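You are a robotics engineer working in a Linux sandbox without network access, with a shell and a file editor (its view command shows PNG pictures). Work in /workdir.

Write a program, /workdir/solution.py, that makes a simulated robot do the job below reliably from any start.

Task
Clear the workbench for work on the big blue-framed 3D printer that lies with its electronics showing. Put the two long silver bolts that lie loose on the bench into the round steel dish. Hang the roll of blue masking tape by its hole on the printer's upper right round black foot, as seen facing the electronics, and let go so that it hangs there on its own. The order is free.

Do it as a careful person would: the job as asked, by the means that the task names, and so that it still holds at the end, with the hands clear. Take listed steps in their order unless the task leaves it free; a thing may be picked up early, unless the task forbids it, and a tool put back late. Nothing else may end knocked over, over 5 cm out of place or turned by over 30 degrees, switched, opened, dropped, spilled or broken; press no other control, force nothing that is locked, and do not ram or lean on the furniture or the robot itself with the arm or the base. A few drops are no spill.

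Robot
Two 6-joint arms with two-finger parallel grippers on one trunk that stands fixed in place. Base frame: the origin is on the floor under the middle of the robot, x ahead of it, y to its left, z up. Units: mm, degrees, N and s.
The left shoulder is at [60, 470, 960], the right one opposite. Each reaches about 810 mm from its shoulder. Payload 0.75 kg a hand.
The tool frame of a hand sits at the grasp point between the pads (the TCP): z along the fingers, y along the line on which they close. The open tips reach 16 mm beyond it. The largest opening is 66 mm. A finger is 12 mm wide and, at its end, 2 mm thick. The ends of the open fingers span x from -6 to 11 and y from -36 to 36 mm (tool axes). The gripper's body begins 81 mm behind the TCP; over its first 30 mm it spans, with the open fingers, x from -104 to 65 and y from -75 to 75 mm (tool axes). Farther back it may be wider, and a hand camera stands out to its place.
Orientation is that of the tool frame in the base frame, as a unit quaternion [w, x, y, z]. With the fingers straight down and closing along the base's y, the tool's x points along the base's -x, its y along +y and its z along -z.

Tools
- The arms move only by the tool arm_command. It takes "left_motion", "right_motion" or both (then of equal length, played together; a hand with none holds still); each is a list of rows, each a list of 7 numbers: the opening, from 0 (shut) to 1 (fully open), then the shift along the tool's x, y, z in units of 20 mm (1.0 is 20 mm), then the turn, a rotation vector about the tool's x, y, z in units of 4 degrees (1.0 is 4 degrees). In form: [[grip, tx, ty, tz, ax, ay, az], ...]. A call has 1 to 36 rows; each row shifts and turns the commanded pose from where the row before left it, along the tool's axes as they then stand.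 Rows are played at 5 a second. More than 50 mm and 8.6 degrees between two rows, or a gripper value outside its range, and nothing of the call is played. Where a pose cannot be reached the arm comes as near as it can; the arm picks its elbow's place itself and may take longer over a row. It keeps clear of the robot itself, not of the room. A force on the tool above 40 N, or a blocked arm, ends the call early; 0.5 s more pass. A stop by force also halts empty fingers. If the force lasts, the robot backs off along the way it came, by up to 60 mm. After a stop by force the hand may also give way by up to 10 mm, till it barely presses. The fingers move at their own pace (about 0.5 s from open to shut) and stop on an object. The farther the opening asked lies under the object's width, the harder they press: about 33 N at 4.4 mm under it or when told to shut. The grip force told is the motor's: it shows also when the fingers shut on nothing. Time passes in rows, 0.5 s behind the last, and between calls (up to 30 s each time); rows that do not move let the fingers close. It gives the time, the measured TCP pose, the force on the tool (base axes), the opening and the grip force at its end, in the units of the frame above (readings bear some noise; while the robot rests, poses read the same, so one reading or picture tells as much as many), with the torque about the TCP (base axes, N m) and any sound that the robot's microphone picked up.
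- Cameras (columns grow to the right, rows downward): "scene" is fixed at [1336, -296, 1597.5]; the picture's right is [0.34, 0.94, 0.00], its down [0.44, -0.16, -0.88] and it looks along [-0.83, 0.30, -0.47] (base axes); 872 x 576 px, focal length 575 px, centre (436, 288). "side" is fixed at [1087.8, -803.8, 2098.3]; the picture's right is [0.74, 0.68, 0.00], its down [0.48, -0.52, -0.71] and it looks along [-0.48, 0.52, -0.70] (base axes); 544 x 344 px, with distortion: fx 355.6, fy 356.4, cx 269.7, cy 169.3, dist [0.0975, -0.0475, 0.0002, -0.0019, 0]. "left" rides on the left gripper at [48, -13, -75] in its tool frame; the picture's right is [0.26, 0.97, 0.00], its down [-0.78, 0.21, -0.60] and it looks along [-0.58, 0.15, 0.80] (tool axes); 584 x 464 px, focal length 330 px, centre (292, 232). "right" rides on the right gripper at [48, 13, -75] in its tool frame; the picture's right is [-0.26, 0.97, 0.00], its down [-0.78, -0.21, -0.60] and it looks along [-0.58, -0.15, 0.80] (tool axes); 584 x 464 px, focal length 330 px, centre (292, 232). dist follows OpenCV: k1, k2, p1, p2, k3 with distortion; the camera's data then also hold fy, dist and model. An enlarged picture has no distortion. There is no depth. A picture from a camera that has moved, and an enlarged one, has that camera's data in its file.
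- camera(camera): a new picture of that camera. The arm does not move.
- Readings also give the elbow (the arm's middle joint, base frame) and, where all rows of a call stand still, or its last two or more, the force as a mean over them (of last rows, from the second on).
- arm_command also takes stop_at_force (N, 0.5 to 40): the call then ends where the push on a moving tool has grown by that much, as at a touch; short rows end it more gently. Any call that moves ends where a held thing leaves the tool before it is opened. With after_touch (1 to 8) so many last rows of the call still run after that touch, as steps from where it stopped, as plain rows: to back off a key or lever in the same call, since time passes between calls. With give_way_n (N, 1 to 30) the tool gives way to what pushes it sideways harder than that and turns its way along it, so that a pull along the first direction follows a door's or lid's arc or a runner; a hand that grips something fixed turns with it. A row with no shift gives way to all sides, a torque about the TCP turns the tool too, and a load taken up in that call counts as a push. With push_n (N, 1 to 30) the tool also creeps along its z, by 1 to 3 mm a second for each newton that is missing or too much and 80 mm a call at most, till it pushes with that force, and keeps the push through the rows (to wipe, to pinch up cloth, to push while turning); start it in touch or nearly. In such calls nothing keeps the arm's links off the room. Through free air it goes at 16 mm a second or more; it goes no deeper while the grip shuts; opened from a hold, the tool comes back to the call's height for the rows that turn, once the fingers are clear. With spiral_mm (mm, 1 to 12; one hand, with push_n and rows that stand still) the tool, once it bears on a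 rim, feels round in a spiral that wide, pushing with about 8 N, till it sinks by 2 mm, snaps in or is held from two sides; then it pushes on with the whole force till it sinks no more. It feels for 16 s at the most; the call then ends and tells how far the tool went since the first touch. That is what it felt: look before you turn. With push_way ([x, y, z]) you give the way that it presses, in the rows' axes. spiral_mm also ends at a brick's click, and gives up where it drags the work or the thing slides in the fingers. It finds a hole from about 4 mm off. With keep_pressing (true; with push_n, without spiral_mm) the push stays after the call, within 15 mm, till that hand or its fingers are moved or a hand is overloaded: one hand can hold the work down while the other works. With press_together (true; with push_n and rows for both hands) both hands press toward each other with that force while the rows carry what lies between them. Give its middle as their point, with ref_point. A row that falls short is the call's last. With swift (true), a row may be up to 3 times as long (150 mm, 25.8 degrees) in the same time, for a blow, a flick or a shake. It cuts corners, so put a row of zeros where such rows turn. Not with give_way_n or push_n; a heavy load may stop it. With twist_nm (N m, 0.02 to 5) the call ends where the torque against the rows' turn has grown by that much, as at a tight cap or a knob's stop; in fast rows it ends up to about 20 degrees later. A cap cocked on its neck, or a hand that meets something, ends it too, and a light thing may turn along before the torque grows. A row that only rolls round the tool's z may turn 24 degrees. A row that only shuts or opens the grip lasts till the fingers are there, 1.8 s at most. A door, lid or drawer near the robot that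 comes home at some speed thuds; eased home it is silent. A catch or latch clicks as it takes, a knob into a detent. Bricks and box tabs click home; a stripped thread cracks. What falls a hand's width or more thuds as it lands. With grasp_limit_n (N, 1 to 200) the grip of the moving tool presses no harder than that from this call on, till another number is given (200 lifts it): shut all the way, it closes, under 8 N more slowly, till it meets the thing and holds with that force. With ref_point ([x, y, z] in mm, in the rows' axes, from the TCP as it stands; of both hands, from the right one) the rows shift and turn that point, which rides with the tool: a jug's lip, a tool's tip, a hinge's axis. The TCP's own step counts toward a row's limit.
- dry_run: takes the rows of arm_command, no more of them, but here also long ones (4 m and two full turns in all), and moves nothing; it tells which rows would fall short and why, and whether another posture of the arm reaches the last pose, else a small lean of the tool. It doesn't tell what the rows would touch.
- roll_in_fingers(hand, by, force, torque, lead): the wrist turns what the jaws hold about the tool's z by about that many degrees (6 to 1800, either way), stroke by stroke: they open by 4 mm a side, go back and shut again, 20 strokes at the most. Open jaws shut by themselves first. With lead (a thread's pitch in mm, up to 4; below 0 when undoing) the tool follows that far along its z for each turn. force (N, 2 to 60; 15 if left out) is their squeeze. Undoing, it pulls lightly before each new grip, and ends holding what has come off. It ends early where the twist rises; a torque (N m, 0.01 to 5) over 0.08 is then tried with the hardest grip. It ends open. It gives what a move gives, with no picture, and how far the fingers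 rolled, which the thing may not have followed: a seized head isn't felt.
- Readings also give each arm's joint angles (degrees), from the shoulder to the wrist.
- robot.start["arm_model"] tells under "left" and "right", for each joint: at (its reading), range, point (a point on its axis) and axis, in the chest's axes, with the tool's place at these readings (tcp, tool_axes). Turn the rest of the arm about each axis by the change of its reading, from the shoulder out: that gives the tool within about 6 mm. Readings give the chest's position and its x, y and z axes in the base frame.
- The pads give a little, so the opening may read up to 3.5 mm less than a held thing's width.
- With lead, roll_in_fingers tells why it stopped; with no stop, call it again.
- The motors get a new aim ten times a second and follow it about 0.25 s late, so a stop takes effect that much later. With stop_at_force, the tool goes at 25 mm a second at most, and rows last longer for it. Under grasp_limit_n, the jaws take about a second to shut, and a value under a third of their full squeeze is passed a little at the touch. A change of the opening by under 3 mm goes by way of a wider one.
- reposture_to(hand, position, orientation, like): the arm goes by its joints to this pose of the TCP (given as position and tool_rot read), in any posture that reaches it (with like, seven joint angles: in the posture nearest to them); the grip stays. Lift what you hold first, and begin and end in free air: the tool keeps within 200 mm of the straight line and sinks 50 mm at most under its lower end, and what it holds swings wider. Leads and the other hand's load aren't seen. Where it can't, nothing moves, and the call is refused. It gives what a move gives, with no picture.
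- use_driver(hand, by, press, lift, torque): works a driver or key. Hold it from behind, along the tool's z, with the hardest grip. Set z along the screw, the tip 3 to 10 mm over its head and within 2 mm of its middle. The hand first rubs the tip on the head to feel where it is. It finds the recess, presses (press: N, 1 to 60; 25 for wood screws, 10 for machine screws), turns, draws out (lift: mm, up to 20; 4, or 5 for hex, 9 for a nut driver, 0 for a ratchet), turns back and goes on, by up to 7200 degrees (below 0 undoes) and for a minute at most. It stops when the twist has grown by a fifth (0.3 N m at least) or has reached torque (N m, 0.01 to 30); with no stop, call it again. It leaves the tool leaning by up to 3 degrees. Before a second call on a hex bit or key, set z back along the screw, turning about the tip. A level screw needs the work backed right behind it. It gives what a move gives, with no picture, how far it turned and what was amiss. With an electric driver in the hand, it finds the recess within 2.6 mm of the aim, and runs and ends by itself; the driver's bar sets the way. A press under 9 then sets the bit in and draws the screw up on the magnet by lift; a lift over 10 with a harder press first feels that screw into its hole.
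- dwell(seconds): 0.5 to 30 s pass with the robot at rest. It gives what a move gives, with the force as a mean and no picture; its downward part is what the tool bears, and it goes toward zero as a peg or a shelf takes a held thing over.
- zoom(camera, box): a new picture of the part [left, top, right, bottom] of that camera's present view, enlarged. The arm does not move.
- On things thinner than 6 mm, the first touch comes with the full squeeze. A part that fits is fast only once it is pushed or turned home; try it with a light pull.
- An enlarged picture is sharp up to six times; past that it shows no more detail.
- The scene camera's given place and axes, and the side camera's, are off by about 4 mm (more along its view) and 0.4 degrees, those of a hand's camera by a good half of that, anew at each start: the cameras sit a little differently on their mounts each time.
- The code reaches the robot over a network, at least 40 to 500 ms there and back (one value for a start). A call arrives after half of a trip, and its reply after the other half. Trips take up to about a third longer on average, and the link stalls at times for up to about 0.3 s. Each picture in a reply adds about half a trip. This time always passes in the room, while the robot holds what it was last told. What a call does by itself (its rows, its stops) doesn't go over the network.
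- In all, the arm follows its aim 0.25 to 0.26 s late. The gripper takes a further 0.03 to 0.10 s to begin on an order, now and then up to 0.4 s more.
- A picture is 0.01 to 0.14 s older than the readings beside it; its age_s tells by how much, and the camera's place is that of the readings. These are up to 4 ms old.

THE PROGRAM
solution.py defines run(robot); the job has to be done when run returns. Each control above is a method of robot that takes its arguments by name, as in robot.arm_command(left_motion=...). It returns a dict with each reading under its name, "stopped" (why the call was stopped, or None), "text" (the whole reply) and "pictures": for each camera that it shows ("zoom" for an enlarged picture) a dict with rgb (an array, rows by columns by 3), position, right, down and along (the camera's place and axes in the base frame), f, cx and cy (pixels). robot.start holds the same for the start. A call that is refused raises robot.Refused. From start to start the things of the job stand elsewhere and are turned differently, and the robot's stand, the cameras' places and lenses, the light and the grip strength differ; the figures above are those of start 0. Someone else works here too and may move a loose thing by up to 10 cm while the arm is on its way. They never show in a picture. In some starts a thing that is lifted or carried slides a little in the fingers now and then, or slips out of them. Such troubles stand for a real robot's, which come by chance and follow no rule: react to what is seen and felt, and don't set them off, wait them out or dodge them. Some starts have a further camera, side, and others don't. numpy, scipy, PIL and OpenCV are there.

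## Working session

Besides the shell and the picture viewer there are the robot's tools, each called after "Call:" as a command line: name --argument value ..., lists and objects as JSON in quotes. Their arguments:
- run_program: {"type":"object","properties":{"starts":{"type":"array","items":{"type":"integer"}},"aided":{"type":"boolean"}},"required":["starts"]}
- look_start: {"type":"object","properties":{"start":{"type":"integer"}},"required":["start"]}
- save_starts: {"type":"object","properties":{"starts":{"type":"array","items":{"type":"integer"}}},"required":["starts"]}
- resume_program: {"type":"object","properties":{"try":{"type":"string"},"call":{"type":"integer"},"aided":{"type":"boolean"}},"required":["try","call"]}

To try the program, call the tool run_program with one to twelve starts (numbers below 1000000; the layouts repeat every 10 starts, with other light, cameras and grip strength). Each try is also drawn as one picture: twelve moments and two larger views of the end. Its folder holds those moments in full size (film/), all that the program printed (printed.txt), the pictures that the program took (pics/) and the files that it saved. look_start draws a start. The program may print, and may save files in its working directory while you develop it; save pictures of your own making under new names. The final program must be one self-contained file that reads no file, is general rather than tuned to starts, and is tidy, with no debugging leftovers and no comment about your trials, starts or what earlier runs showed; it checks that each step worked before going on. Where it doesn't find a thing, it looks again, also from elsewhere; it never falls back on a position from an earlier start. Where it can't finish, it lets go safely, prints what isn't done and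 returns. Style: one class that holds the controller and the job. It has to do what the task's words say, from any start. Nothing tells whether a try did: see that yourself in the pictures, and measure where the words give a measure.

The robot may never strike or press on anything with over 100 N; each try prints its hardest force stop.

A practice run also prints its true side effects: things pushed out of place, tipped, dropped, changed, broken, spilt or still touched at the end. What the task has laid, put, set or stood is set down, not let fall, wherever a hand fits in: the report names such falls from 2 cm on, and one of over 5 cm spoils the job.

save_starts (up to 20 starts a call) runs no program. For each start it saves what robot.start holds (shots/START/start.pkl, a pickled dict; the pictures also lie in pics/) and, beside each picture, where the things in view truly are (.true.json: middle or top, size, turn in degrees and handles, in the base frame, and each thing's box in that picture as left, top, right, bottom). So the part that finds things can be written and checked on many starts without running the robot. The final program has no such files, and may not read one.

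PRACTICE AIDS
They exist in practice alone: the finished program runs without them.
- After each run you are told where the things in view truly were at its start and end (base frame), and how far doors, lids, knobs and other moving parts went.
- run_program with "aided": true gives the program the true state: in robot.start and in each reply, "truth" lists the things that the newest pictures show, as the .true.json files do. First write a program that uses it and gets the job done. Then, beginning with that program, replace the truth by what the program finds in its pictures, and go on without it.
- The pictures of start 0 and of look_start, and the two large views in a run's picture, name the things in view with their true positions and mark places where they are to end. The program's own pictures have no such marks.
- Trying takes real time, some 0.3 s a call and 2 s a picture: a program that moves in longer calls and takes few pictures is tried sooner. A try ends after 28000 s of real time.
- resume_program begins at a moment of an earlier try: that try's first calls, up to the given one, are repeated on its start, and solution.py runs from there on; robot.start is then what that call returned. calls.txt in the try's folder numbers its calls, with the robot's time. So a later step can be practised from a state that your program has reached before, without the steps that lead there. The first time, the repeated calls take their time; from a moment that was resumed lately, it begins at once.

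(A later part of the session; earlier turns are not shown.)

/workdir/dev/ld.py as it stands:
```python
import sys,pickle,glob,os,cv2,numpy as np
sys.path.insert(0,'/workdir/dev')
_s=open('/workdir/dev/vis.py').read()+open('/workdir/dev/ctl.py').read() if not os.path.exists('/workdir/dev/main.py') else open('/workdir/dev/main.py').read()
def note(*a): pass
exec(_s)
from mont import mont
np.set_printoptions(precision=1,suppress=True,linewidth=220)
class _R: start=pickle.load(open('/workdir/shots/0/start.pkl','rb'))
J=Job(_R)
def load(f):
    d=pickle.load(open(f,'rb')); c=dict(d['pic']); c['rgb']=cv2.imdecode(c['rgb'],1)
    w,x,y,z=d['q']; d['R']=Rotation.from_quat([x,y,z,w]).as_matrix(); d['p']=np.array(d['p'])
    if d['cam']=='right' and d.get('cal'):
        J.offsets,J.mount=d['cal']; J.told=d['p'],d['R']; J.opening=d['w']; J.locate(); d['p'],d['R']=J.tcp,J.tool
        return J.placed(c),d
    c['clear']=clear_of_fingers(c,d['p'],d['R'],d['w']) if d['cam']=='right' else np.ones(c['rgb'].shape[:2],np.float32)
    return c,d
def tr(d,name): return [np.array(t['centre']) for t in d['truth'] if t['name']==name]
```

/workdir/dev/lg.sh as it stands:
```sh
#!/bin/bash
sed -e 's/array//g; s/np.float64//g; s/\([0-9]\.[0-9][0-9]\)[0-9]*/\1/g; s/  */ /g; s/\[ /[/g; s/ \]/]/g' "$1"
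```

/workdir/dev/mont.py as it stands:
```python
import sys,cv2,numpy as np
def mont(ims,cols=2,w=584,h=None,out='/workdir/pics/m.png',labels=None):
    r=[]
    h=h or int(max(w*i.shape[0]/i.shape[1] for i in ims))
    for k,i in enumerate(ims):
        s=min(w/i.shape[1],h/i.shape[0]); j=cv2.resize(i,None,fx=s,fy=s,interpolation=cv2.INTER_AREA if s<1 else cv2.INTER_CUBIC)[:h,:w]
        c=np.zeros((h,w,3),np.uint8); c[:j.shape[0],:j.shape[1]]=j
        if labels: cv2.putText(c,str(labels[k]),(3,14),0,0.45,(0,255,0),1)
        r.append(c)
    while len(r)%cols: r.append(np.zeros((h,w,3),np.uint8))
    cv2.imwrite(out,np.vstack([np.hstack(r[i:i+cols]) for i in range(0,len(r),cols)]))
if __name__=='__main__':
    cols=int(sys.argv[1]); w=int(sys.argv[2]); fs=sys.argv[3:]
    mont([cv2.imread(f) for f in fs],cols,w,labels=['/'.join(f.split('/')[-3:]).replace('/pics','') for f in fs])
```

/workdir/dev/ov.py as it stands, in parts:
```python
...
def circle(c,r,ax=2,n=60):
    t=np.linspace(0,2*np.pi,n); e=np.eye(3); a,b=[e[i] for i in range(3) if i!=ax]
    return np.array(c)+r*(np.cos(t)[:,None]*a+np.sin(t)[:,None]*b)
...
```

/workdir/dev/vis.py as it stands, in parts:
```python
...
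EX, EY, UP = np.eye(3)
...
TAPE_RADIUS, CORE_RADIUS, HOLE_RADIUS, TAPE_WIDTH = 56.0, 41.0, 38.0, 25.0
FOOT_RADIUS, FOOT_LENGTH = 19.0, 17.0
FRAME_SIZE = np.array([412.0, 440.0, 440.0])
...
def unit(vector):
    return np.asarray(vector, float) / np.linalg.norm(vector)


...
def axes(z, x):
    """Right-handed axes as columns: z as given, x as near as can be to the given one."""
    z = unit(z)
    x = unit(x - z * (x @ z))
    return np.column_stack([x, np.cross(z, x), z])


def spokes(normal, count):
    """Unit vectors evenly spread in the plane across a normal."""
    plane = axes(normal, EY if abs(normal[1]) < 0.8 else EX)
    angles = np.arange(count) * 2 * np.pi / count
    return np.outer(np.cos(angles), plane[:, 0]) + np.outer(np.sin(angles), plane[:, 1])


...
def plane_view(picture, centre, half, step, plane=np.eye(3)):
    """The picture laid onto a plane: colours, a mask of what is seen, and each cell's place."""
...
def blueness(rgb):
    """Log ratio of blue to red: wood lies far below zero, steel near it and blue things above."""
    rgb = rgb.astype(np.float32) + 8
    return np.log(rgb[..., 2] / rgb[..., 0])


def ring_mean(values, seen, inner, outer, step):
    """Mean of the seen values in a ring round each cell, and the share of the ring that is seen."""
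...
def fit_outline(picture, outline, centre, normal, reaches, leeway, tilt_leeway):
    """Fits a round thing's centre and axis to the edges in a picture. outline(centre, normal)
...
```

```bash
cd /workdir; for s in 1 2; do echo == $s; dev/lg.sh runs/008_start$s/log.txt | sed -e 's/bolt\[[^]]*\][^ ]* //g; s/dish\[[^]]*\][^ ]*//g' | cut -c1-190; done
```

```text
== 1
F [279.7 153.4 1281.] [288. 141. 1281.] tape [560.5 -40.4 870.] [570. -50. 857.]
 move 33 p [545.2 -109.2 999.1] err [0.5 0.5 -0.7] [-0.5 -0. -0.] F [-21.0, -12.7, -5.7] w 66.1 q [31 37 52 20 70 -159] t 10.8
 pic 3 right camera calibrate  tape[570, -50, 857]/-90/0
 tape (([565.9, -49. , 877.]), ([4.6, -4.5, 56.9]), 0.89)
 fit 1 [1.9 0.2 -0.2 -4.1 -0.6 -4.1 -0.1 0. -0. -0.2 -0.4 0.2 567.8 -49.2] worst [0. 0. 0. 0.4 0.4]
 move 19 p [407.8 -93.5 1002.2] err [-1.5 -1.3 0.4] [0.1 0.1 0.3] F [8.2, 11.7, -1.5] w 66.1 q [57 7 109 -63 28 -159] t 15.9
 pic 5 right camera calibrate  tape[570, -50, 857]/-90/0
 tape (([572.9, -53.3, 871.3]), ([-0.5, 1.1, 57.3]), 1.0)
 fit 2 [2. -0.1 0.4 -4.4 -1.3 -2.8 -0.1 0. -0. -0. -0.4 -0. 569.5 -48.9] worst [0.1 0.1 0.1 0.4 0.5]
 move 42 p [506.3 -113.2 985.6] err [-1.1 -0.2 -1.9] [-0.4 0.3 0.2] F [-5.9, -3.0, 1.7] w 66.1 q [34 23 79 18 47 9] t 30.1
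 pic 8 right camera calibrate  tape[570, -50, 857]/-90/0
 tape (([564.9, -48.9, 868.7]), ([0.3, -0. , 57.3]), 0.93)
 fit 3 [2. 0.1 0.1 -4.6 -1.5 -2.7 -0. -0.2 -0. -1.4 -0.8 -0.3 569.8 -48.5] worst [0.2 0.2 0.2 0.3 0.6]
 move 24 p [499.1 -194.4 998.] err [1.4 -1.2 3.1] [-0.2 -0.4 -0.7] F [12.7, 3.9, -4.2] w 66.1 q [18 12 105 74 41 79] t 38.0
 pic 10 right camera calibrate  tape[570, -50, 857]/-90/0
 tape (([568.6, -48.5, 870.3]), ([0. , -0.3, 57.3]), 1.0)
 fit 4 [2. 0.1 0.1 -4.6 -1.6 -2.7 -0.1 -0.2 -0. -1.3 -0.8 -0.3 569.8 -48.5] worst [0.1 0.2 0.2 0.3 0.5]
 move 17 p [424. -96.5 1015.6] err [-1.4 -0.8 -1.3] [-0.3 0.1 0.] F [1.9, 1.5, -3.8] w 66.1 q [51 8 99 -27 33 120] t 43.5
 pic 12 right camera calibrate  tape[570, -50, 857]/-90/0
 tape (([569.2, -48.9, 870.3]), ([-0.2, 0.1, 57.3]), 1.0)
 fit 5 [2. 0.1 0.1 -4.6 -1.6 -2.7 -0. -0.2 -0. -1.4 -0.8 -0.2 569.8 -48.5] worst [0.2 0.3 0.1 0.3 0.6]
 move 8 p [465.4 -33.2 978.9] err [-1.3 0.2 -5.3] [-0.7 0.4 0.2] F [-12.4, -19.6, -4.1] w 66.1 q [57 36 60 -34 67 120] t 46.4
 pic 14 right camera calibrate  tape[570, -50, 857]/-90/0
 tape (([569.4, -48.9, 870.8]), ([-0.1, 0.1, 57.3]), 0.95)
 fit 6 [2. 0.1 0.1 -4.6 -1.6 -2.7 -0. -0.2 -0. -1.4 -0.8 0. 570. -48.3] worst [0.2 0.3 0.2 0.3 0.6]
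 move 17 p [550.5 -99.3 1006.8] err [1. 0.9 1.9] [0.4 -0. 0.3] F [-11.4, -6.1, -3.0] w 66.1 q [31 45 35 20 81 143] t 51.6
 pic 16 right camera calibrate  tape[570, -50, 857]/-90/0
 tape (([569.1, -48.7, 871.2]), ([0.1, 0. , 57.3]), 0.94)
 fit 7 [2. 0.2 0.1 -4.6 -1.6 -2.7 -0. -0.2 -0. -1.4 -0.8 0. 570.2 -48.2] worst [0.2 0.3 0.5 0.3 0.6]
cal True
 pic 17 right camera run  tape[570, -50, 857]/-90/0
F in arm frame [286.7 141.5 1281.]
 move 32 p [250.8 -86.3 1196.4] err [-3.4 -2.4 -1.8] [-0.2 0.1 0.6] F [4.2, 9.3, 2.1] w 66.1 q [82 -14 101 -57 55 124] t 59.7
view 25 15 200 -4.63
view 20 20 160 -1.08
view 0 20 170 9.73
 move 13 p [207.8 115.3 1241.4] err [0.1 3.2 -8.3] [-0.8 0.1 0.3] F [3.0, -24.7, -5.2] w 66.1 q [94 39 47 -109 77 163] t 63.2
 pic 20 right camera run  tape[570, -50, 857]/-90/0
 pic 21 right zoom run  tape[570, -50, 857]/-90/0
view 20 0 170 33.04
 move 9 p [216.2 86.7 1285.5] err [-0.6 1.8 0.5] [0.4 -0.1 0.2] F [-1.5, 23.1, 8.7] w 66.1 q [91 19 58 -79 58 140] t 66.5
 pic 23 right camera run  tape[570, -50, 857]/-90/0
 pic 24 right zoom run  tape[570, -50, 857]/-90/0
view 40 15 170 11.0
 move 56 p [241.8 64.3 1265.9] err [-0.4 -1.6 4.7] [0.2 -0.4 -0.1] F [3.0, 15.3, 1.3] w 66.1 q [80 5 92 -129 32 -167] t 85.9
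 pic 28 right camera run  tape[570, -50, 857]/-90/0
 pic 29 right zoom run  tape[570, -50, 857]/-90/0
 move 64 p [430.8 -118.2 1083.1] err [0.8 0.3 3.1] [0.6 -0.1 -0.1] F [-6.7, -5.9, -1.5] w 66.1 q [54 3 99 -46 39 92] t 101.1
 move 22 p [509.5 -62.2 965.3] err [2.2 -0.8 1.7] [0.1 -0.4 0.] F [-12.5, -9.3, -1.2] w 40.2 q [38 28 77 22 39 145] t 108.0
 pic 33 right camera run  tape[570, -50, 857]/-90/0
tape (([569.2, -48.1, 870.3]), ([-0., 0., 1.]), 0.70) [-0.3 0.5 57.3]
 move 8 p [517.1 -45.9 911.2] err [1.4 0.5 2.6] [0. -0.2 0.1] F [-8.3, -6.1, 2.9] w 40.2 q [39 35 76 25 33 142] t 110.9
 move 3 p [517. -44.6 910.7] err [1.3 1.8 2.] [0.1 -0.4 -0.2] F [1.1, 0.1, 5.3] w 40.2 q [39 35 76 24 33 143] t 112.4
 move 3 p [515.2 -46.5 906.1] err [-0.5 -0.1 -2.5] [-0. 0.1 -0.] F [11.6, 9.8, -3.1] w 40.2 q [39 35 77 25 33 142] t 113.9
 pic 37 right camera run  tape[570, -50, 857]/-90/0
tape (([569.4, -48.3, 870.5]), ([-0., 0., 1.]), 0.53) [-0.1 0.3 57.3]
 move 4 p [516.8 -41.9 891.7] err [-1.6 0.3 0.] [-0.1 0.3 0.3] F [-14.2, -11.2, 2.1] w 40.2 q [39 37 76 26 32 141] t 116.0
 pic 39 right camera run  tape[570, -50, 857]/-90/0
tape (([569.2, -48. , 870.]), ([-0., 0., 1.]), 0.37) [-0.6 0.2 57.3]
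 move 5 p [524. -34.1 867.] err [1.5 0.6 3.4] [0.4 -0.9 0.] F [-15.1, -11.8, 1.8] w 40.2 q [39 41 75 28 28 139] t 118.2
 move 3 p [523.3 -34.3 866.8] err [0.8 0.5 3.2] [0.1 -0.5 -0.] F [-13.3, -10.2, 3.5] w 40.0 q [39 41 74 27 29 140] t 119.7
 move 3 p [523.1 -33.6 866.7] err [0.6 1.1 3.] [0.4 -0.2 -0.3] F [-7.6, -4.7, 5.5] w 40.4 q [39 41 74 27 29 140] t 121.2
 pic 43 right camera run  tape[569, -50, 857]/-90/0
tape (([568.4, -48.3, 870.4]), ([-0., 0., 1.]), 0.30) [-0.7 0.3 57.3]
 grip 0 w 19.0 p [522.4 -32.3 866.9]
 pic 45 right camera held  tape[562, -56, 858]/-103/0
held (([3.2, 44.3, -2.1]), ([37.1, -0.8, -43.6]), 0.28)
 move 10 p [508.1 -55. 913.4] err [-1.6 -1.1 -13.5] [-0.7 1.2 -0.1] F [14.7, 12.9, -5.5] w 19.3 q [38 33 79 25 34 143] t 126.3
 pic 47 right camera held  tape[547, -78, 904]/-103/1
held (([3.6, 44.2, -1.9]), ([36.7, -0.7, -44.]), 0.27)
 move 38 p [200.3 84. 1224.7] err [-3.8 -2.1 -3.6] [-0.7 0.2 0.2] F [1.6, -18.3, -9.2] w 19.3 q [92 15 68 -69 57 146] t 135.9
 pic 50 right camera held  tape[211, 105, 1264]/-90/90
held (([3.3, 44.9, -1.8]), ([36.1, -0.4, -44.5]), 0.27)
 move 6 p [237.9 125.6 1230.6] err [-0.4 0.8 -0.6] [0. 0. 0.1] F [-1.4, -21.3, -12.6] w 18.7 q [87 26 50 -64 56 138] t 138.4
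 pic 52 right camera held  tape[251, 147, 1271]/-86/88
held (([3.5, 46.4, 0.2]), ([33.2, -0.1, -46.7]), 0.23)
 move 11 p [270.3 127.4 1232.2] err [-7.1 2.6 0.9] [-0.2 -0.1 0.8] F [-7.9, -22.0, -11.7] w 18.7 q [83 27 48 -61 53 134] t 141.9
 pic 54 right camera held  tape[282, 149, 1272]/-86/88
held (([3.8, 45.5, -0.2]), ([33.3, -0.1, -46.6]), 0.24)
 move 7 p [271.7 127.4 1224.3] err [-5.7 2.6 6.] [0.1 -0.9 0.9] F [0.0, 24.3, 10.4] w 18.7 q [83 27 51 -63 51 137] t 144.6
 pic 56 right camera held  tape[283, 149, 1264]/-86/89
held (([4.2, 45.7, -0.]), ([33.4, -0.4, -46.6]), 0.23)
 grip 34 w 34.7 p [277.5 125.4 1222.7]
 pic 58 right camera run  tape[286, 142, 1261]/-94/95
 grip 52 w 52.4 p [277.9 125.2 1222.3]
 pic 60 right camera run  tape[286, 142, 1261]/-94/95
 move 10 p [231.9 117.1 1222.1] err [-1. 2. -0.2] [0.2 -0.3 0.3] F [3.3, 18.4, 4.2] w 52.4 q [88 23 57 -68 54 144] t 151.5
 pic 62 right camera run  tape[286, 142, 1261]/-94/95
hung (([-15.7, -2.4, -18.7]), ([-57. , -2.5, -4.9]), 0.65)
 move 56 p [175.9 53.7 1223.5] err [1.9 -2.9 6.2] [0.6 -0.2 -1.] F [-0.9, 12.9, -0.9] w 52.4 q [95 11 94 -119 64 -167] t 170.6
 pic 66 right camera run  tape[286, 142, 1261]/-94/95
hung (([-15.8, -2.5, -19.]), ([-57.1, -2.5, -4.7]), 0.82)
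 move 62 p [430.8 -119.9 1085.] err [0.8 -1.4 5.] [0.4 -0.5 -0.1] F [-8.8, -8.2, -2.2] w 52.4 q [54 2 99 -47 39 92] t 184.9
 move 16 p [582.7 -248.7 1004.1] err [0.8 0. 0.1] [0.1 -0.3 0.] F [-7.7, -1.1, 0.5] w 52.4 q [20 54 14 9 108 23] t 189.0
 pic 70 right camera run  tape[286, 142, 1261]/-94/95
 pic 71 right camera run  tape[286, 142, 1261]/-94/95
 pic 72 right zoom run  tape[286, 142, 1261]/-94/95
== 2
F [300.8 96.1 1281.] [288. 91. 1281.] tape [576.2 -95.4 868.5] [570. -100. 857.]
 move 32 p [554.8 -164.3 998.8] err [-0. -1.1 0.5] [-0.5 0.1 0.1] F [-19.3, -9.6, -3.6] w 66.1 q [25 31 62 21 66 -161] t 10.7
 pic 3 right camera calibrate  tape[570, -100, 857]/-90/0
 tape (([574.5, -97.5, 876.9]), ([-1.9, -1.9, 57.2]), 0.92)
 fit 1 [0.3 0.6 -0.8 -1.1 1.9 1.3 -0.1 -0. 0. 0.3 -0.4 -0.1 568.9 -102.8] worst [0. 0. 0. 0.3 0.4]
 move 20 p [420.1 -133.8 1002.4] err [-1.2 0.9 2.1] [0.3 -0.2 -0.2] F [8.5, 12.3, -1.8] w 66.1 q [53 4 113 -66 29 -154] t 16.0
 pic 5 right camera calibrate  tape[570, -100, 857]/-90/0
 tape (([562.3, -90.9, 876.4]), ([-0.8, -0.7, 57.3]), 1.0)
 fit 2 [-0.2 0.2 -0.2 0.1 2.6 -0.1 -0.1 0. 0. -0.5 -0.7 0.5 562.9 -103.3] worst [0. 0.1 0. 0.3 0.9]
 move 29 p [495.9 -128.1 1054.7] err [1.1 -0.1 -1.5] [-0.1 0. 0.7] F [-18.2, -17.0, -10.8] w 66.1 q [43 27 55 -13 79 -54] t 26.2
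 pic 8 right camera calibrate  tape[570, -100, 857]/-90/0
 tape (([559.5, -100.4, 869.5]), ([-0.2, -0.7, 57.3]), 0.94)
 fit 3 [-0.2 0.1 -0.1 -0.4 2.7 0.2 0.1 0.1 0. -0.9 -1.9 0.3 562.1 -104.] worst [0.2 0.2 0.1 0.5 0.6]
 move 19 p [518.5 -163.8 986.8] err [1.2 -0.3 0.7] [0.1 -0.3 -0.4] F [17.7, 10.0, 1.2] w 66.1 q [29 19 86 19 44 7] t 31.3
 pic 10 right camera calibrate  tape[570, -100, 857]/-90/0
 tape (([562.3, -103.9, 871.]), ([-0.3, 0.1, 57.3]), 0.78)
 fit 4 [-0.2 0.2 -0.1 -0.4 2.8 0.3 0.1 0.1 0. -1. -2. 0.1 562.1 -104.1] worst [0.1 0.2 0.2 0.5 0.6]
 move 23 p [504.8 -244.6 997.7] err [3.6 -2. 4.3] [0.2 -0.3 -0.8] F [14.9, 4.3, -3.1] w 66.1 q [12 9 110 75 42 76] t 39.0
 pic 12 right camera calibrate  tape[570, -100, 857]/-90/0
 tape (([561.1, -103.8, 870.5]), ([0.1, -0.3, 57.3]), 1.0)
 fit 5 [-0.2 0.2 -0.1 -0.4 2.8 0.3 0.1 0.1 0. -0.9 -2. 0.1 562. -104.2] worst [0.2 0.2 0.2 0.5 0.6]
 move 17 p [433.6 -141.1 1011.1] err [-3.4 -1.6 -4.3] [-0.4 0.3 -0.1] F [2.2, 1.3, -5.2] w 66.1 q [47 4 105 -29 31 123] t 44.3
 pic 14 right camera calibrate  tape[570, -100, 857]/-90/0
 tape (([562.2, -104.4, 870.3]), ([-0.5, 0.5, 57.3]), 1.0)
 fit 6 [-0.2 0.2 -0.1 -0.4 2.7 0.4 0. 0.1 0. -1. -2. 0.2 562.2 -104.1] worst [0.4 0.5 0.2 0.5 0.6]
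 move 18 p [562.3 -169.1 1063.4] err [0.2 0.5 2.] [0.4 -0.2 0.6] F [-29.1, -11.9, -13.3] w 66.1 q [24 38 36 21 87 142] t 49.9
 pic 16 right camera calibrate  tape[570, -100, 857]/-90/0
 tape (([561.9, -103.5, 871.5]), ([0.6, -0.7, 57.3]), 1.0)
 fit 7 [-0.2 0.3 -0.2 -0.4 2.7 0.3 -0. 0.1 0.1 -1. -2.3 0.2 562.7 -103.8] worst [0.4 0.6 0.5 0.6 0.6]
cal True
 pic 17 right camera run  tape[570, -100, 857]/-90/0
F in arm frame [286.3 91.7 1281.]
 move 33 p [249. -136.5 1203.2] err [-4.8 -2.7 5.] [0.7 -0.3 0.] F [3.8, 10.7, 5.9] w 66.1 q [81 -23 108 -57 55 123] t 58.2
view 25 15 200 -5.28
view 20 20 160 0.35
view 0 20 170 4.2
 move 14 p [211.1 65.2 1238.9] err [3.9 2.9 -10.7] [-1.5 0.4 -0.1] F [2.3, -20.7, -4.0] w 66.1 q [94 26 69 -110 80 171] t 62.0
 pic 20 right camera run  tape[570, -100, 857]/-90/0
 pic 21 right zoom run  tape[570, -100, 857]/-90/0
view 20 0 170 30.6
 move 9 p [213.7 36.9 1287.2] err [-2.7 1.7 2.2] [0.1 0.1 0.2] F [-2.1, 20.0, 7.9] w 66.1 q [92 7 74 -81 58 144] t 65.4
 pic 23 right camera run  tape[570, -100, 857]/-90/0
 pic 24 right zoom run  tape[570, -100, 857]/-90/0
view 40 15 170 12.53
 move 56 p [242.8 13.8 1264.1] err [0.9 -2.2 3.] [-0.2 -0.1 -0.] F [1.9, 14.7, 3.1] w 66.1 q [78 -5 103 -132 31 -163] t 85.1
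 pic 28 right camera run  tape[570, -100, 857]/-90/0
 pic 29 right zoom run  tape[570, -100, 857]/-90/0
 move 64 p [431.5 -172. 1079.8] err [1.5 -3.7 -0.2] [-0.3 0.1 -0.4] F [-10.3, -8.1, -3.1] w 66.1 q [48 -4 107 -44 35 88] t 100.2
 move 23 p [502.8 -116.7 963.1] err [3.3 -4.4 -0.5] [-0.4 -0.3 -0.9] F [-6.9, -5.7, 1.1] w 40.0 q [34 21 89 24 34 143] t 107.4
 pic 33 right camera run  tape[570, -100, 857]/-90/0
tape (([561.8, -103. , 869.9]), ([-0., 0., 1.]), 0.75) [-0.2 0.8 57.3]
 move 8 p [508.2 -97.9 909.] err [-0.2 0.3 0.4] [0.1 0. -0.1] F [-11.9, -8.8, 3.8] w 40.0 q [35 28 89 29 28 138] t 110.2
 pic 35 right camera run  tape[570, -100, 857]/-90/0
tape (([561.9, -102.9, 870.2]), ([-0., 0., 1.]), 0.56) [-0.1 0.7 57.3]
 move 4 p [511.7 -94.4 890.4] err [0.3 -0.6 -1.2] [0. -0. -0.2] F [-12.7, -9.5, 3.0] w 40.0 q [35 30 89 31 26 136] t 112.3
 pic 37 right camera run  tape[570, -100, 857]/-90/0
tape (([561.8, -103. , 869.8]), ([-0., 0., 1.]), 0.41) [-0.7 0.4 57.3]
 move 5 p [518.5 -86.7 865.2] err [2.5 0.2 1.5] [0. -0.4 0.1] F [-13.1, -10.7, 4.8] w 40.1 q [36 34 87 34 24 133] t 114.6
 move 3 p [518.2 -85.5 865.8] err [2.2 1.4 2.2] [0.4 -0.2 -0.5] F [15.1, 8.7, -3.3] w 40.1 q [36 34 87 33 24 133] t 116.1
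 move 3 p [515.5 -85.6 865.9] err [-0.5 1.3 2.3] [0.3 -0.2 0.2] F [14.6, 10.1, -3.2] w 40.1 q [36 34 87 34 24 132] t 117.6
 pic 41 right camera run  tape[568, -100, 857]/-90/0
tape (([559.7, -102.8, 870.4]), ([-0., 0., 1.]), 0.31) [-1. 0.7 57.3]
 grip 0 w 20.0 p [514.4 -85.8 866.3]
 pic 43 right camera held  tape[560, -106, 858]/-101/0
held (([4.1, 44.4, -1.7]), ([37.1, -0.6, -43.6]), 0.27)
 move 10 p [497.6 -107.4 919.7] err [-2.9 -0.9 -6.5] [-0.5 0.9 0.1] F [14.8, 10.2, -5.4] w 20.0 q [35 25 91 28 30 138] t 122.8
 pic 45 right camera held  tape[544, -128, 911]/-101/1
held (([4. , 44.8, -1.6]), ([37.1, -0.8, -43.6]), 0.27)
 move 38 p [197.9 37.4 1220.] err [-5.9 1.2 -8.3] [-1.4 0.3 0.5] F [2.5, -17.1, -9.6] w 18.9 q [92 5 82 -71 56 150] t 132.4
 pic 48 right camera held  tape[217, 61, 1262]/-80/86
held (([5.7, 47.2, 1.2]), ([32.9, 0.9, -46.9]), 0.21)
 move 6 p [237.3 71.4 1229.3] err [-0.4 0.9 -1.2] [-0.3 0.1 0.] F [-1.6, -19.0, -9.1] w 18.9 q [88 15 69 -73 57 148] t 134.9
 pic 50 right camera held  tape[256, 93, 1272]/-88/89
held (([5.4, 46.9, 1.5]), ([32. , 1.2, -47.5]), 0.22)
 move 11 p [270.9 72.9 1233.2] err [-5.8 2.4 2.7] [0.4 0. 0.9] F [-3.1, 3.5, 4.3] w 18.5 q [83 15 68 -71 52 146] t 138.4
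 pic 52 right camera held  tape[288, 95, 1276]/-88/90
held (([6.6, 46.8, 1.2]), ([32.6, 0.1, -47.1]), 0.21)
 move 7 p [272.1 70.3 1228.7] err [-4.7 -0.2 11.2] [0.8 -0.8 1.] F [-0.6, 19.0, 8.6] w 18.5 q [83 14 71 -73 51 149] t 141.2
 pic 54 right camera held  tape[289, 92, 1272]/-89/91
held (([6.5, 46.8, 1.]), ([32.1, 0.2, -47.5]), 0.21)
 grip 34 w 34.3 p [275.8 68.9 1226.5]
 pic 56 right camera run  tape[289, 91, 1271]/-94/94
 grip 52 w 52.6 p [276. 68.7 1225.4]
 pic 58 right camera run  tape[289, 91, 1271]/-94/94
 move 10 p [229.2 58.6 1229.3] err [-1.8 -0.1 3.9] [0.7 -0.1 0.1] F [2.3, 20.4, 8.0] w 52.6 q [89 12 75 -76 56 153] t 148.2
 pic 60 right camera run  tape[289, 91, 1271]/-94/94
hung (([-19.4, -1.3, -12.1]), ([-57.1, -1.1, -4.4]), 0.57)
 move 56 p [173.6 4.8 1221.3] err [0.3 -1.8 2.7] [0.3 0.3 0.] F [-1.8, 16.6, 0.1] w 52.6 q [95 2 106 -119 64 -167] t 167.3
 pic 64 right camera run  tape[289, 91, 1271]/-94/94
hung (([-19.6, -1.6, -12.7]), ([-57.1, -1. , -4.1]), 0.77)
 move 62 p [431.5 -170.5 1081.1] err [1.5 -2.2 1.1] [0.2 0. -0.3] F [-10.1, -8.2, -4.0] w 52.6 q [48 -4 107 -44 35 88] t 181.8
 move 16 p [595.9 -305.4 991.7] err [-2.1 -5.2 -12.2] [-0.8 2.2 -0.4] F [-34.9, -7.9, -12.7] w 52.6 q [14 54 16 9 110 18] t 185.9
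 pic 68 right camera run  tape[289, 91, 1271]/-94/94
 pic 69 right camera run  tape[289, 91, 1271]/-94/94
 pic 70 right zoom run  tape[289, 91, 1271]/-94/94
```

```bash
cd /workdir; dev/lg.sh runs/008_start17/log.txt | sed -e 's/bolt\[[^]]*\][^ ]* //g; s/dish\[[^]]*\][^ ]*//g' | cut -c1-220 | tail -n +22
```

```text
 move 16 p [480.4 -56.1 1012.9] err [-2.4 -0.5 -4.4] [-0.4 0.6 0.2] F [0.6, -2.3, -7.2] w 66.0 q [49 21 81 -21 37 113] t 40.7
 pic 14 right camera calibrate  tape[620, 0, 857]/-90/0
 tape (([619.4, -3.1, 870.2]), ([-0.4, -0.1, 57.3]), 0.99)
 fit 6 [0.1 -0.1 0.1 -0.6 0.7 -1.9 -0. 0.2 -0. 1.1 0.2 -1.7 619.4 -1.7] worst [0.3 0.3 0.3 0.4 0.2]
 move 21 p [623.6 -161.2 1007.1] err [2. -0.7 3.6] [-0.1 -0.2 -0.] F [-30.4, -6.8, -5.5] w 66.0 q [15 51 35 52 77 135] t 47.2
 pic 16 right camera calibrate  tape[620, 0, 857]/-90/0
 tape (([619. , -1.5, 871.1]), ([0.1, -0.1, 57.3]), 1.0)
 fit 7 [0.1 0.1 -0.2 -0.6 0.8 -1.9 -0. 0.1 -0. 1.3 0.3 -2.4 619.6 -1.6] worst [0.2 0.4 0.4 0.4 0.1]
cal True
 pic 17 right camera run  tape[620, 0, 857]/-90/0
F in arm frame [338.9 190.6 1281.]
 move 34 p [303. -25.2 1183.3] err [-3.3 -3.4 -9.3] [-1.4 0.5 0.2] F [2.7, 1.1, -7.4] w 66.0 q [74 -4 98 -70 38 148] t 55.7
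view 25 15 200 9.55
 move 55 p [252.8 119.3 1242.8] err [1.1 1.3 -3.1] [-0.1 0.1 0.3] F [-0.6, -10.3, -0.7] w 66.0 q [84 22 73 -117 49 -167] t 74.3
 pic 22 right camera run  tape[620, 0, 857]/-90/0
 pic 23 right zoom run  tape[620, 0, 857]/-90/0
view 20 20 160 10.95
 move 6 p [285.7 141.6 1247.7] err [0.9 1.1 -0.9] [-0.6 -0.1 0.2] F [-3.4, -20.9, -4.7] w 66.0 q [82 32 60 -121 51 -166] t 77.1
 pic 25 right camera run  tape[620, 0, 857]/-90/0
 pic 26 right zoom run  tape[620, 0, 857]/-90/0
view 0 20 170 -14.3
view 20 0 170 20.54
 move 56 p [266.5 133.8 1279.5] err [-2.5 -0.2 1.7] [0. 0.1 -0.3] F [1.1, 6.8, -1.2] w 66.0 q [85 32 40 -77 53 148] t 96.6
 pic 30 right camera run  tape[620, 0, 857]/-90/0
 pic 31 right zoom run  tape[620, 0, 857]/-90/0
view 40 15 170 15.04
 move 56 p [295.6 115.5 1254.9] err [0. -0.5 -0.5] [0.1 0.5 0.2] F [4.3, 18.3, 2.3] w 66.0 q [74 17 78 -138 28 -146] t 116.3
 pic 35 right camera run  tape[620, 0, 857]/-90/0
 pic 36 right zoom run  tape[620, 0, 857]/-90/0
 move 62 p [429.7 -71.9 1084.3] err [-0.3 -2.5 4.3] [0.5 -0.4 -0.3] F [-1.4, -0.4, 4.0] w 66.0 q [55 6 99 -57 28 116] t 131.2
 move 21 p [558.1 -15.4 961.3] err [1. -0.3 -2.4] [-0.3 0.3 0.2] F [-22.8, -17.8, -3.7] w 40.1 q [38 45 47 18 51 152] t 137.8
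 pic 40 right camera run  tape[620, 0, 857]/-90/0
tape (([618.7, -2.1, 870.4]), ([-0., 0., 1.]), 0.71) [-0.2 0.5 57.3]
 move 7 p [565.7 0.2 910.8] err [0.5 1.1 2.1] [0. -0.1 0.1] F [-7.9, -7.8, 2.2] w 40.1 q [39 51 46 18 46 151] t 140.4
 move 3 p [565.5 1.2 910.4] err [0.3 2. 1.7] [0.4 -0.2 0.1] F [18.0, 13.1, 0.8] w 40.1 q [39 51 46 19 46 150] t 141.9
 move 3 p [563.7 -1.1 902.3] err [-1.4 -0.3 -6.4] [-0.4 0. 0.3] F [11.2, 8.7, -3.7] w 40.1 q [39 51 47 19 45 150] t 143.5
 pic 44 right camera run  tape[620, 0, 857]/-90/0
tape (([618.7, -2.1, 870.5]), ([-0., 0., 1.]), 0.55) [-0. 0.3 57.3]
 move 4 p [566.8 3.5 890.6] err [-0.9 -0.2 -1.1] [0.1 0.6 -0.3] F [-13.8, -12.0, 1.3] w 40.1 q [39 53 45 19 45 151] t 145.7
 pic 46 right camera run  tape[620, 0, 857]/-90/0
tape (([618.7, -1.9, 870.4]), ([-0., 0., 1.]), 0.47) [-0.2 0.4 57.3]
 move 5 p [573.8 10.5 866.7] err [1.9 -0.6 3.] [0.3 0. -0.4] F [-10.5, -9.7, 4.9] w 40.4 q [39 58 42 19 43 150] t 147.9
 move 3 p [575. 11.2 865.1] err [3.1 0.1 1.4] [0.4 -0.9 0.1] F [23.4, 16.4, 7.4] w 40.2 q [39 58 42 19 42 149] t 149.5
 move 3 p [573.6 11. 864.8] err [1.7 -0.1 1.1] [0.1 -0.8 0.4] F [15.3, 11.2, 6.2] w 40.3 q [40 58 43 19 43 149] t 151.0
 pic 50 right camera run  tape[618, 0, 858]/-90/0
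tape (([617.2, -2.5, 870.4]), ([-0., 0., 1.]), 0.33) [-0.5 0.3 57.3]
 grip 0 w 19.0 p [570.7 10.3 864.]
 pic 52 right camera held  tape[610, -10, 858]/-105/0
held (([3.7, 43.9, -5.4]), ([36.8, -0.9, -43.9]), 0.36)
 move 10 p [552.8 -11.5 908.8] err [-5.3 -0.2 -15.2] [-1.1 2.2 -0.2] F [22.3, 19.4, -4.2] w 19.0 q [39 48 51 20 47 150] t 156.2
 pic 54 right camera held  tape[592, -32, 901]/-104/1
held (([4.6, 43.5, -5.4]), ([36. , -1.7, -44.5]), 0.32)
 move 35 p [252.5 147.1 1220.1] err [-3.9 -1.1 -2.5] [-0.9 0.3 0.1] F [-0.5, -22.1, -8.5] w 15.9 q [85 28 56 -80 46 166] t 164.5
 pic 56 right camera held  tape[265, 158, 1266]/-71/87
held (([3.4, 46.2, 0.2]), ([21.9, 0.1, -53.]), 0.2)
 move 6 p [287.3 157.6 1205.6] err [1.1 3.4 -7.] [-0.2 -0.1 0.3] F [0.7, 9.2, 1.9] w 15.6 q [85 52 17 -78 65 153] t 167.1
 move 5 p [286. 147.4 1227.] err [-0.2 -6.8 14.4] [1.1 -0.2 -0.3] F [1.0, -2.2, -2.9] w 15.6 q [86 52 12 -77 66 149] t 169.0
 move 5 p [285.5 155.5 1210.5] err [-0.7 1.3 -2.1] [-0.2 0.1 0.3] F [-0.2, 7.0, 1.8] w 15.6 q [86 52 15 -77 65 151] t 171.1
 pic 60 right camera held  tape[300, 164, 1253]/-88/88
held (([4.7, 42.3, 1.5]), ([21.3, -0.2, -53.2]), 0.22)
 move 14 p [309.9 158.4 1208.6] err [-12.8 7.5 -2.5] [-0.9 -0.8 1.7] F [-7.0, -9.6, -5.6] w 15.8 q [83 51 17 -77 61 151] t 175.2
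 pic 62 right camera held  tape[320, 167, 1255]/-88/93
held (([4.3, 45.6, -1.5]), ([20.8, -3. , -53.3]), 0.19)
 move 11 p [311.7 158.5 1208.3] err [-11.6 3. 7.4] [0.1 -1.1 1.3] F [-5.3, 3.0, 1.8] w 15.9 q [83 52 17 -78 61 152] t 178.8
 pic 64 right camera held  tape[321, 165, 1255]/-87/94
held (([4.3, 45.2, -2.2]), ([19.7, -3.7, -53.7]), 0.2)
 grip 34 w 34.4 p [325.8 156.3 1196.3]
 pic 66 right camera run  tape[299, 158, 1227]/-71/130
 grip 52 w 51.9 p [325.8 151.2 1209.]
 pic 68 right camera run  tape[289, 142, 1233]/-49/96
 move 10 p [281.8 146.6 1213.5] err [1.1 5.4 4.6] [-0. -0.5 -0.4] F [3.9, 33.8, 6.0] w 51.9 q [86 46 28 -83 65 160] t 190.4
 pic 70 right camera run  tape[245, 137, 1237]/-50/97
hung None
 move 56 p [227.3 103.4 1218.] err [0.3 -3.3 4.2] [0.5 0.3 -0.1] F [0.5, 13.8, -3.7] w 52.0 q [87 21 82 -123 57 -156] t 209.8
 pic 74 right camera run  tape[178, 57, 1240]/-23/114
hung None
 move 62 p [430.4 -72.3 1088.1] err [0.4 -3. 8.1] [0.8 -0.2 -0.8] F [-2.5, 0.9, 4.0] w 51.8 q [55 6 98 -56 29 116] t 224.3
 TEXT heard: thud
 move 19 p [579.2 -236.9 1004.6] err [1.2 -1.5 3.2] [0.1 -0.6 -0.3] F [-7.1, -1.8, 0.0] w 52.1 q [21 54 14 8 108 25] t 229.1
 pic 78 right camera run  tape[465, -154, 860]/-63/3
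 pic 79 right camera run  tape[465, -154, 860]/-63/3
 pic 80 right zoom run  tape[465, -154, 860]/-63/3
```

```bash
cd /workdir/dev; cat > t12.py <<'EOF'
from ld import *
ims=[]
for st in (1,2,17):
    for f in sorted(glob.glob(f'/workdir/runs/008_start{st}/*rightZ_run.pkl'))[:3]+sorted(glob.glob(f'/workdir/runs/008_start{st}/*right_run.pkl'))[-3:-2]:
        c,d=load(f); ims.append(c['rgb'][...,::-1].copy())
mont(ims,4,400)
EOF
python3 t12.py
```

```text
(no output)
```

View /workdir/pics/m.png

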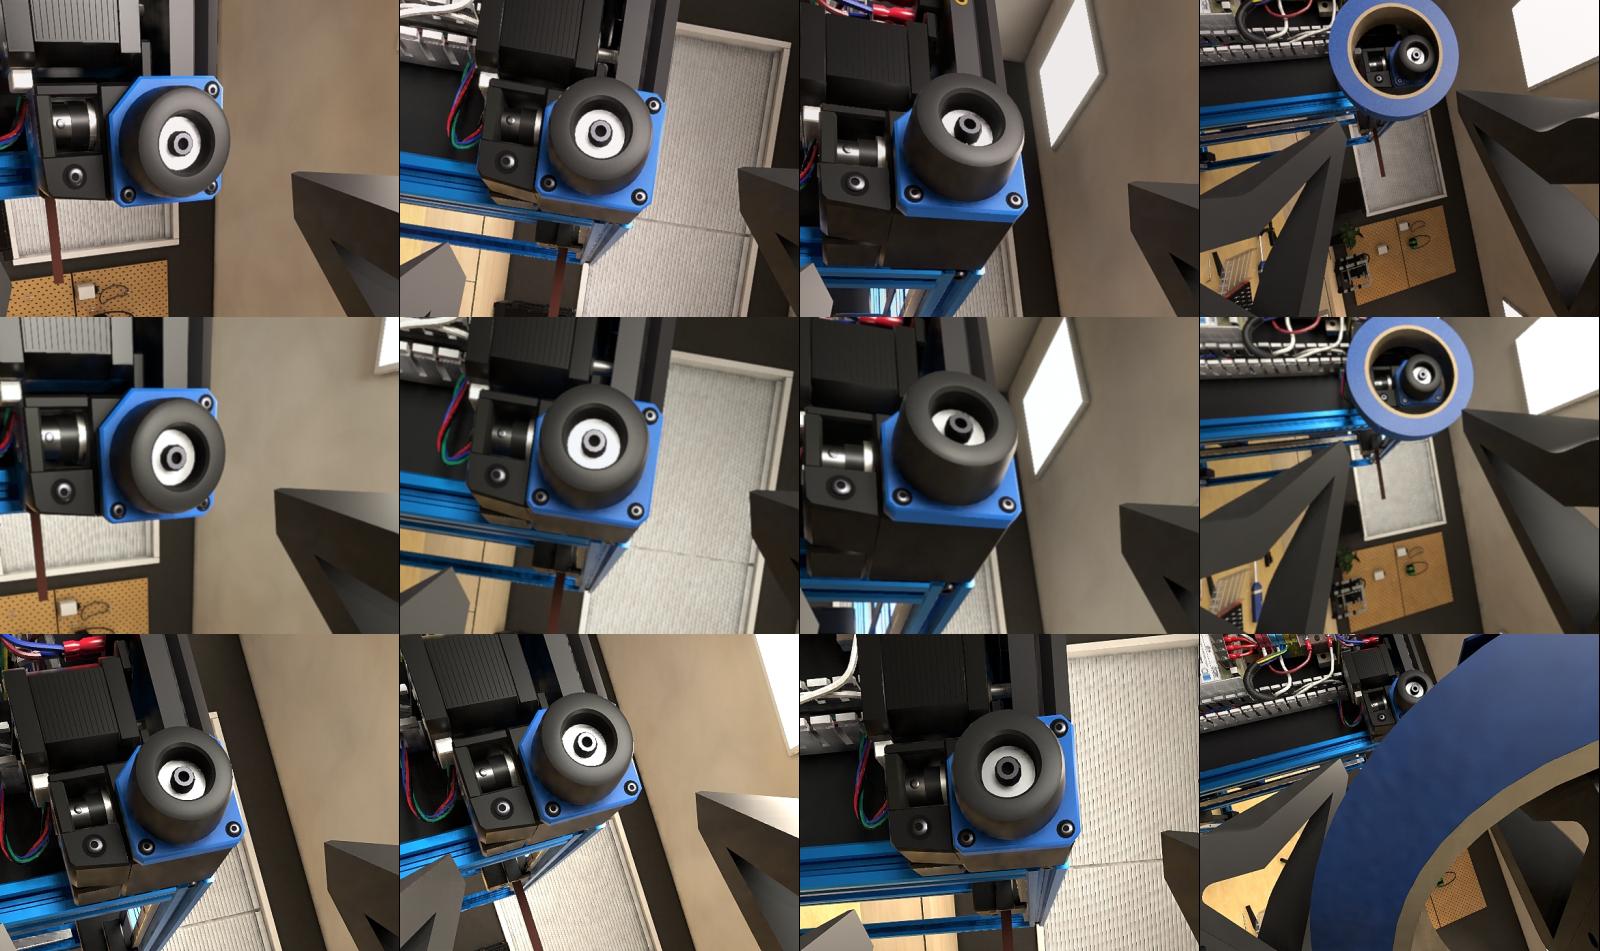

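```bash
cd /workdir/dev; cat >> vis.py <<'EOF'


def find_foot(picture, guess, spread):
    """Middle of the bright washer that lies sunk in the black foot, which stands on a blue plate."""
    colours, seen, places = plane_view(picture, guess, spread + 30.0, 0.5, axes(-EX, EY))
    light = np.log(colours.min(2).astype(np.float32) + 12)
    washer, _ = ring_mean(light, seen, WASHER_RADIUS - 3, WASHER_RADIUS - 0.5, 0.5)
    rubber, share = ring_mean(light, seen, WASHER_RADIUS + 1.5, WASHER_RADIUS + 5, 0.5)
    plate, _ = ring_mean((blueness(colours) > 0.4).astype(np.float32), seen, 19.0, 28.0, 0.5)
    score = np.where((share > 0.9) & (plate > 0.04), washer - rubber, 0.0)[60:-60, 60:-60]
    if score.max() < 0.5:
        return None
    centre = places[60:-60, 60:-60][np.unravel_index(score.argmax(), score.shape)]
    image = cv2.GaussianBlur(picture["rgb"].min(2), (0, 0), 0.7).astype(np.float32)

    def outline(middle, axis):
        out = spokes(axis, 60)
        return [(image, middle + WASHER_RADIUS * out, -out, 20.0)]

    centre, _, agree = fit_outline(picture, outline, centre, -EX, (3.0, 1.5), 20.0, 1.0)
    return (centre, score.max(), agree) if agree > 0.4 else None
EOF
sed -i 's/^FOOT_RADIUS, FOOT_LENGTH = 19.0, 17.0/FOOT_RADIUS, FOOT_LENGTH, WASHER_RADIUS = 19.0, 17.0, 8.5/' vis.py
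cat > t15.py <<'EOF'
from ld import *
ims=[]
for st,F in ((1,[286.7,141.5,1281]),(2,[286.3,91.7,1281]),(17,[338.9,190.6,1281])):
    F=np.array(F); rays=[]
    for f in sorted(glob.glob(f'/workdir/runs/008_start{st}/*rightZ_run.pkl'))[:-1]:
        c,d=load(f); r=find_foot(c,F+[0,8,-8],30); w=unit(F-c['position'])
        print(st,'off-axis',round(np.degrees(np.arccos(w[0]))),'dist',round(np.linalg.norm(F-c['position'])),r and (r[0]-F,round(r[1],2),round(r[2],2)))
        if r: rays.append((c['position'],unit(r[0]-c['position'])))
        col,seen,_=plane_view(c,r[0] if r else F,30,0.15,axes(-EX,-UP)); col=col.copy(); cv2.circle(col,(200,200),int(8.5/.15),(255,0,0),1); ims.append(col[...,::-1].copy())
    A=sum(np.eye(3)-np.outer(w,w) for p,w in rays); b=sum((np.eye(3)-np.outer(w,w))@p for p,w in rays); X=np.linalg.solve(A,b)
    print('  tri',X-F,[round(np.linalg.norm(np.cross(X-p,w)),1) for p,w in rays])
mont(ims,5,300)
EOF
python3 t15.py
```

```text
1 off-axis 23 dist 173 (array([-1.2, -2.4,  3.3]), np.float32(1.2), 0.92)
1 off-axis 20 dist 170 (array([-5.2, -3.3,  2.4]), np.float32(1.26), 1.0)
1 off-axis 43 dist 170 (array([-3.6, -4.5,  1.4]), np.float32(1.0), 0.52)
  tri [-1.6 -2.3  2.6] [np.float64(0.5), np.float64(0.3), np.float64(0.5)]
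2 off-axis 25 dist 171 (array([-9.1, -0.9, -0.8]), np.float32(1.4), 0.95)
2 off-axis 20 dist 172 (array([-11.7,  -1.6,  -0.3]), np.float32(1.37), 1.0)
2 off-axis 43 dist 169 (array([-12.7,  -5.9,  -2.3]), np.float32(1.02), 0.47)
  tri [-7.6 -0.6 -0.3] [np.float64(0.3), np.float64(0.6), np.float64(0.4)]
17 off-axis 29 dist 202 (array([2.8, 4.2, 2.8]), np.float32(1.27), 0.58)
17 off-axis 28 dist 162 (array([2.7, 3.1, 3.1]), np.float32(1.29), 0.8)
17 off-axis 20 dist 175 (array([-4.5, -0. , -0.1]), np.float32(1.25), 0.98)
17 off-axis 42 dist 173 (array([-4.1, -0.4, -0.2]), np.float32(0.77), 0.47)
  tri [-3.7  0.5  0.2] [np.float64(0.6), np.float64(0.3), np.float64(0.4), np.float64(0.5)]
```

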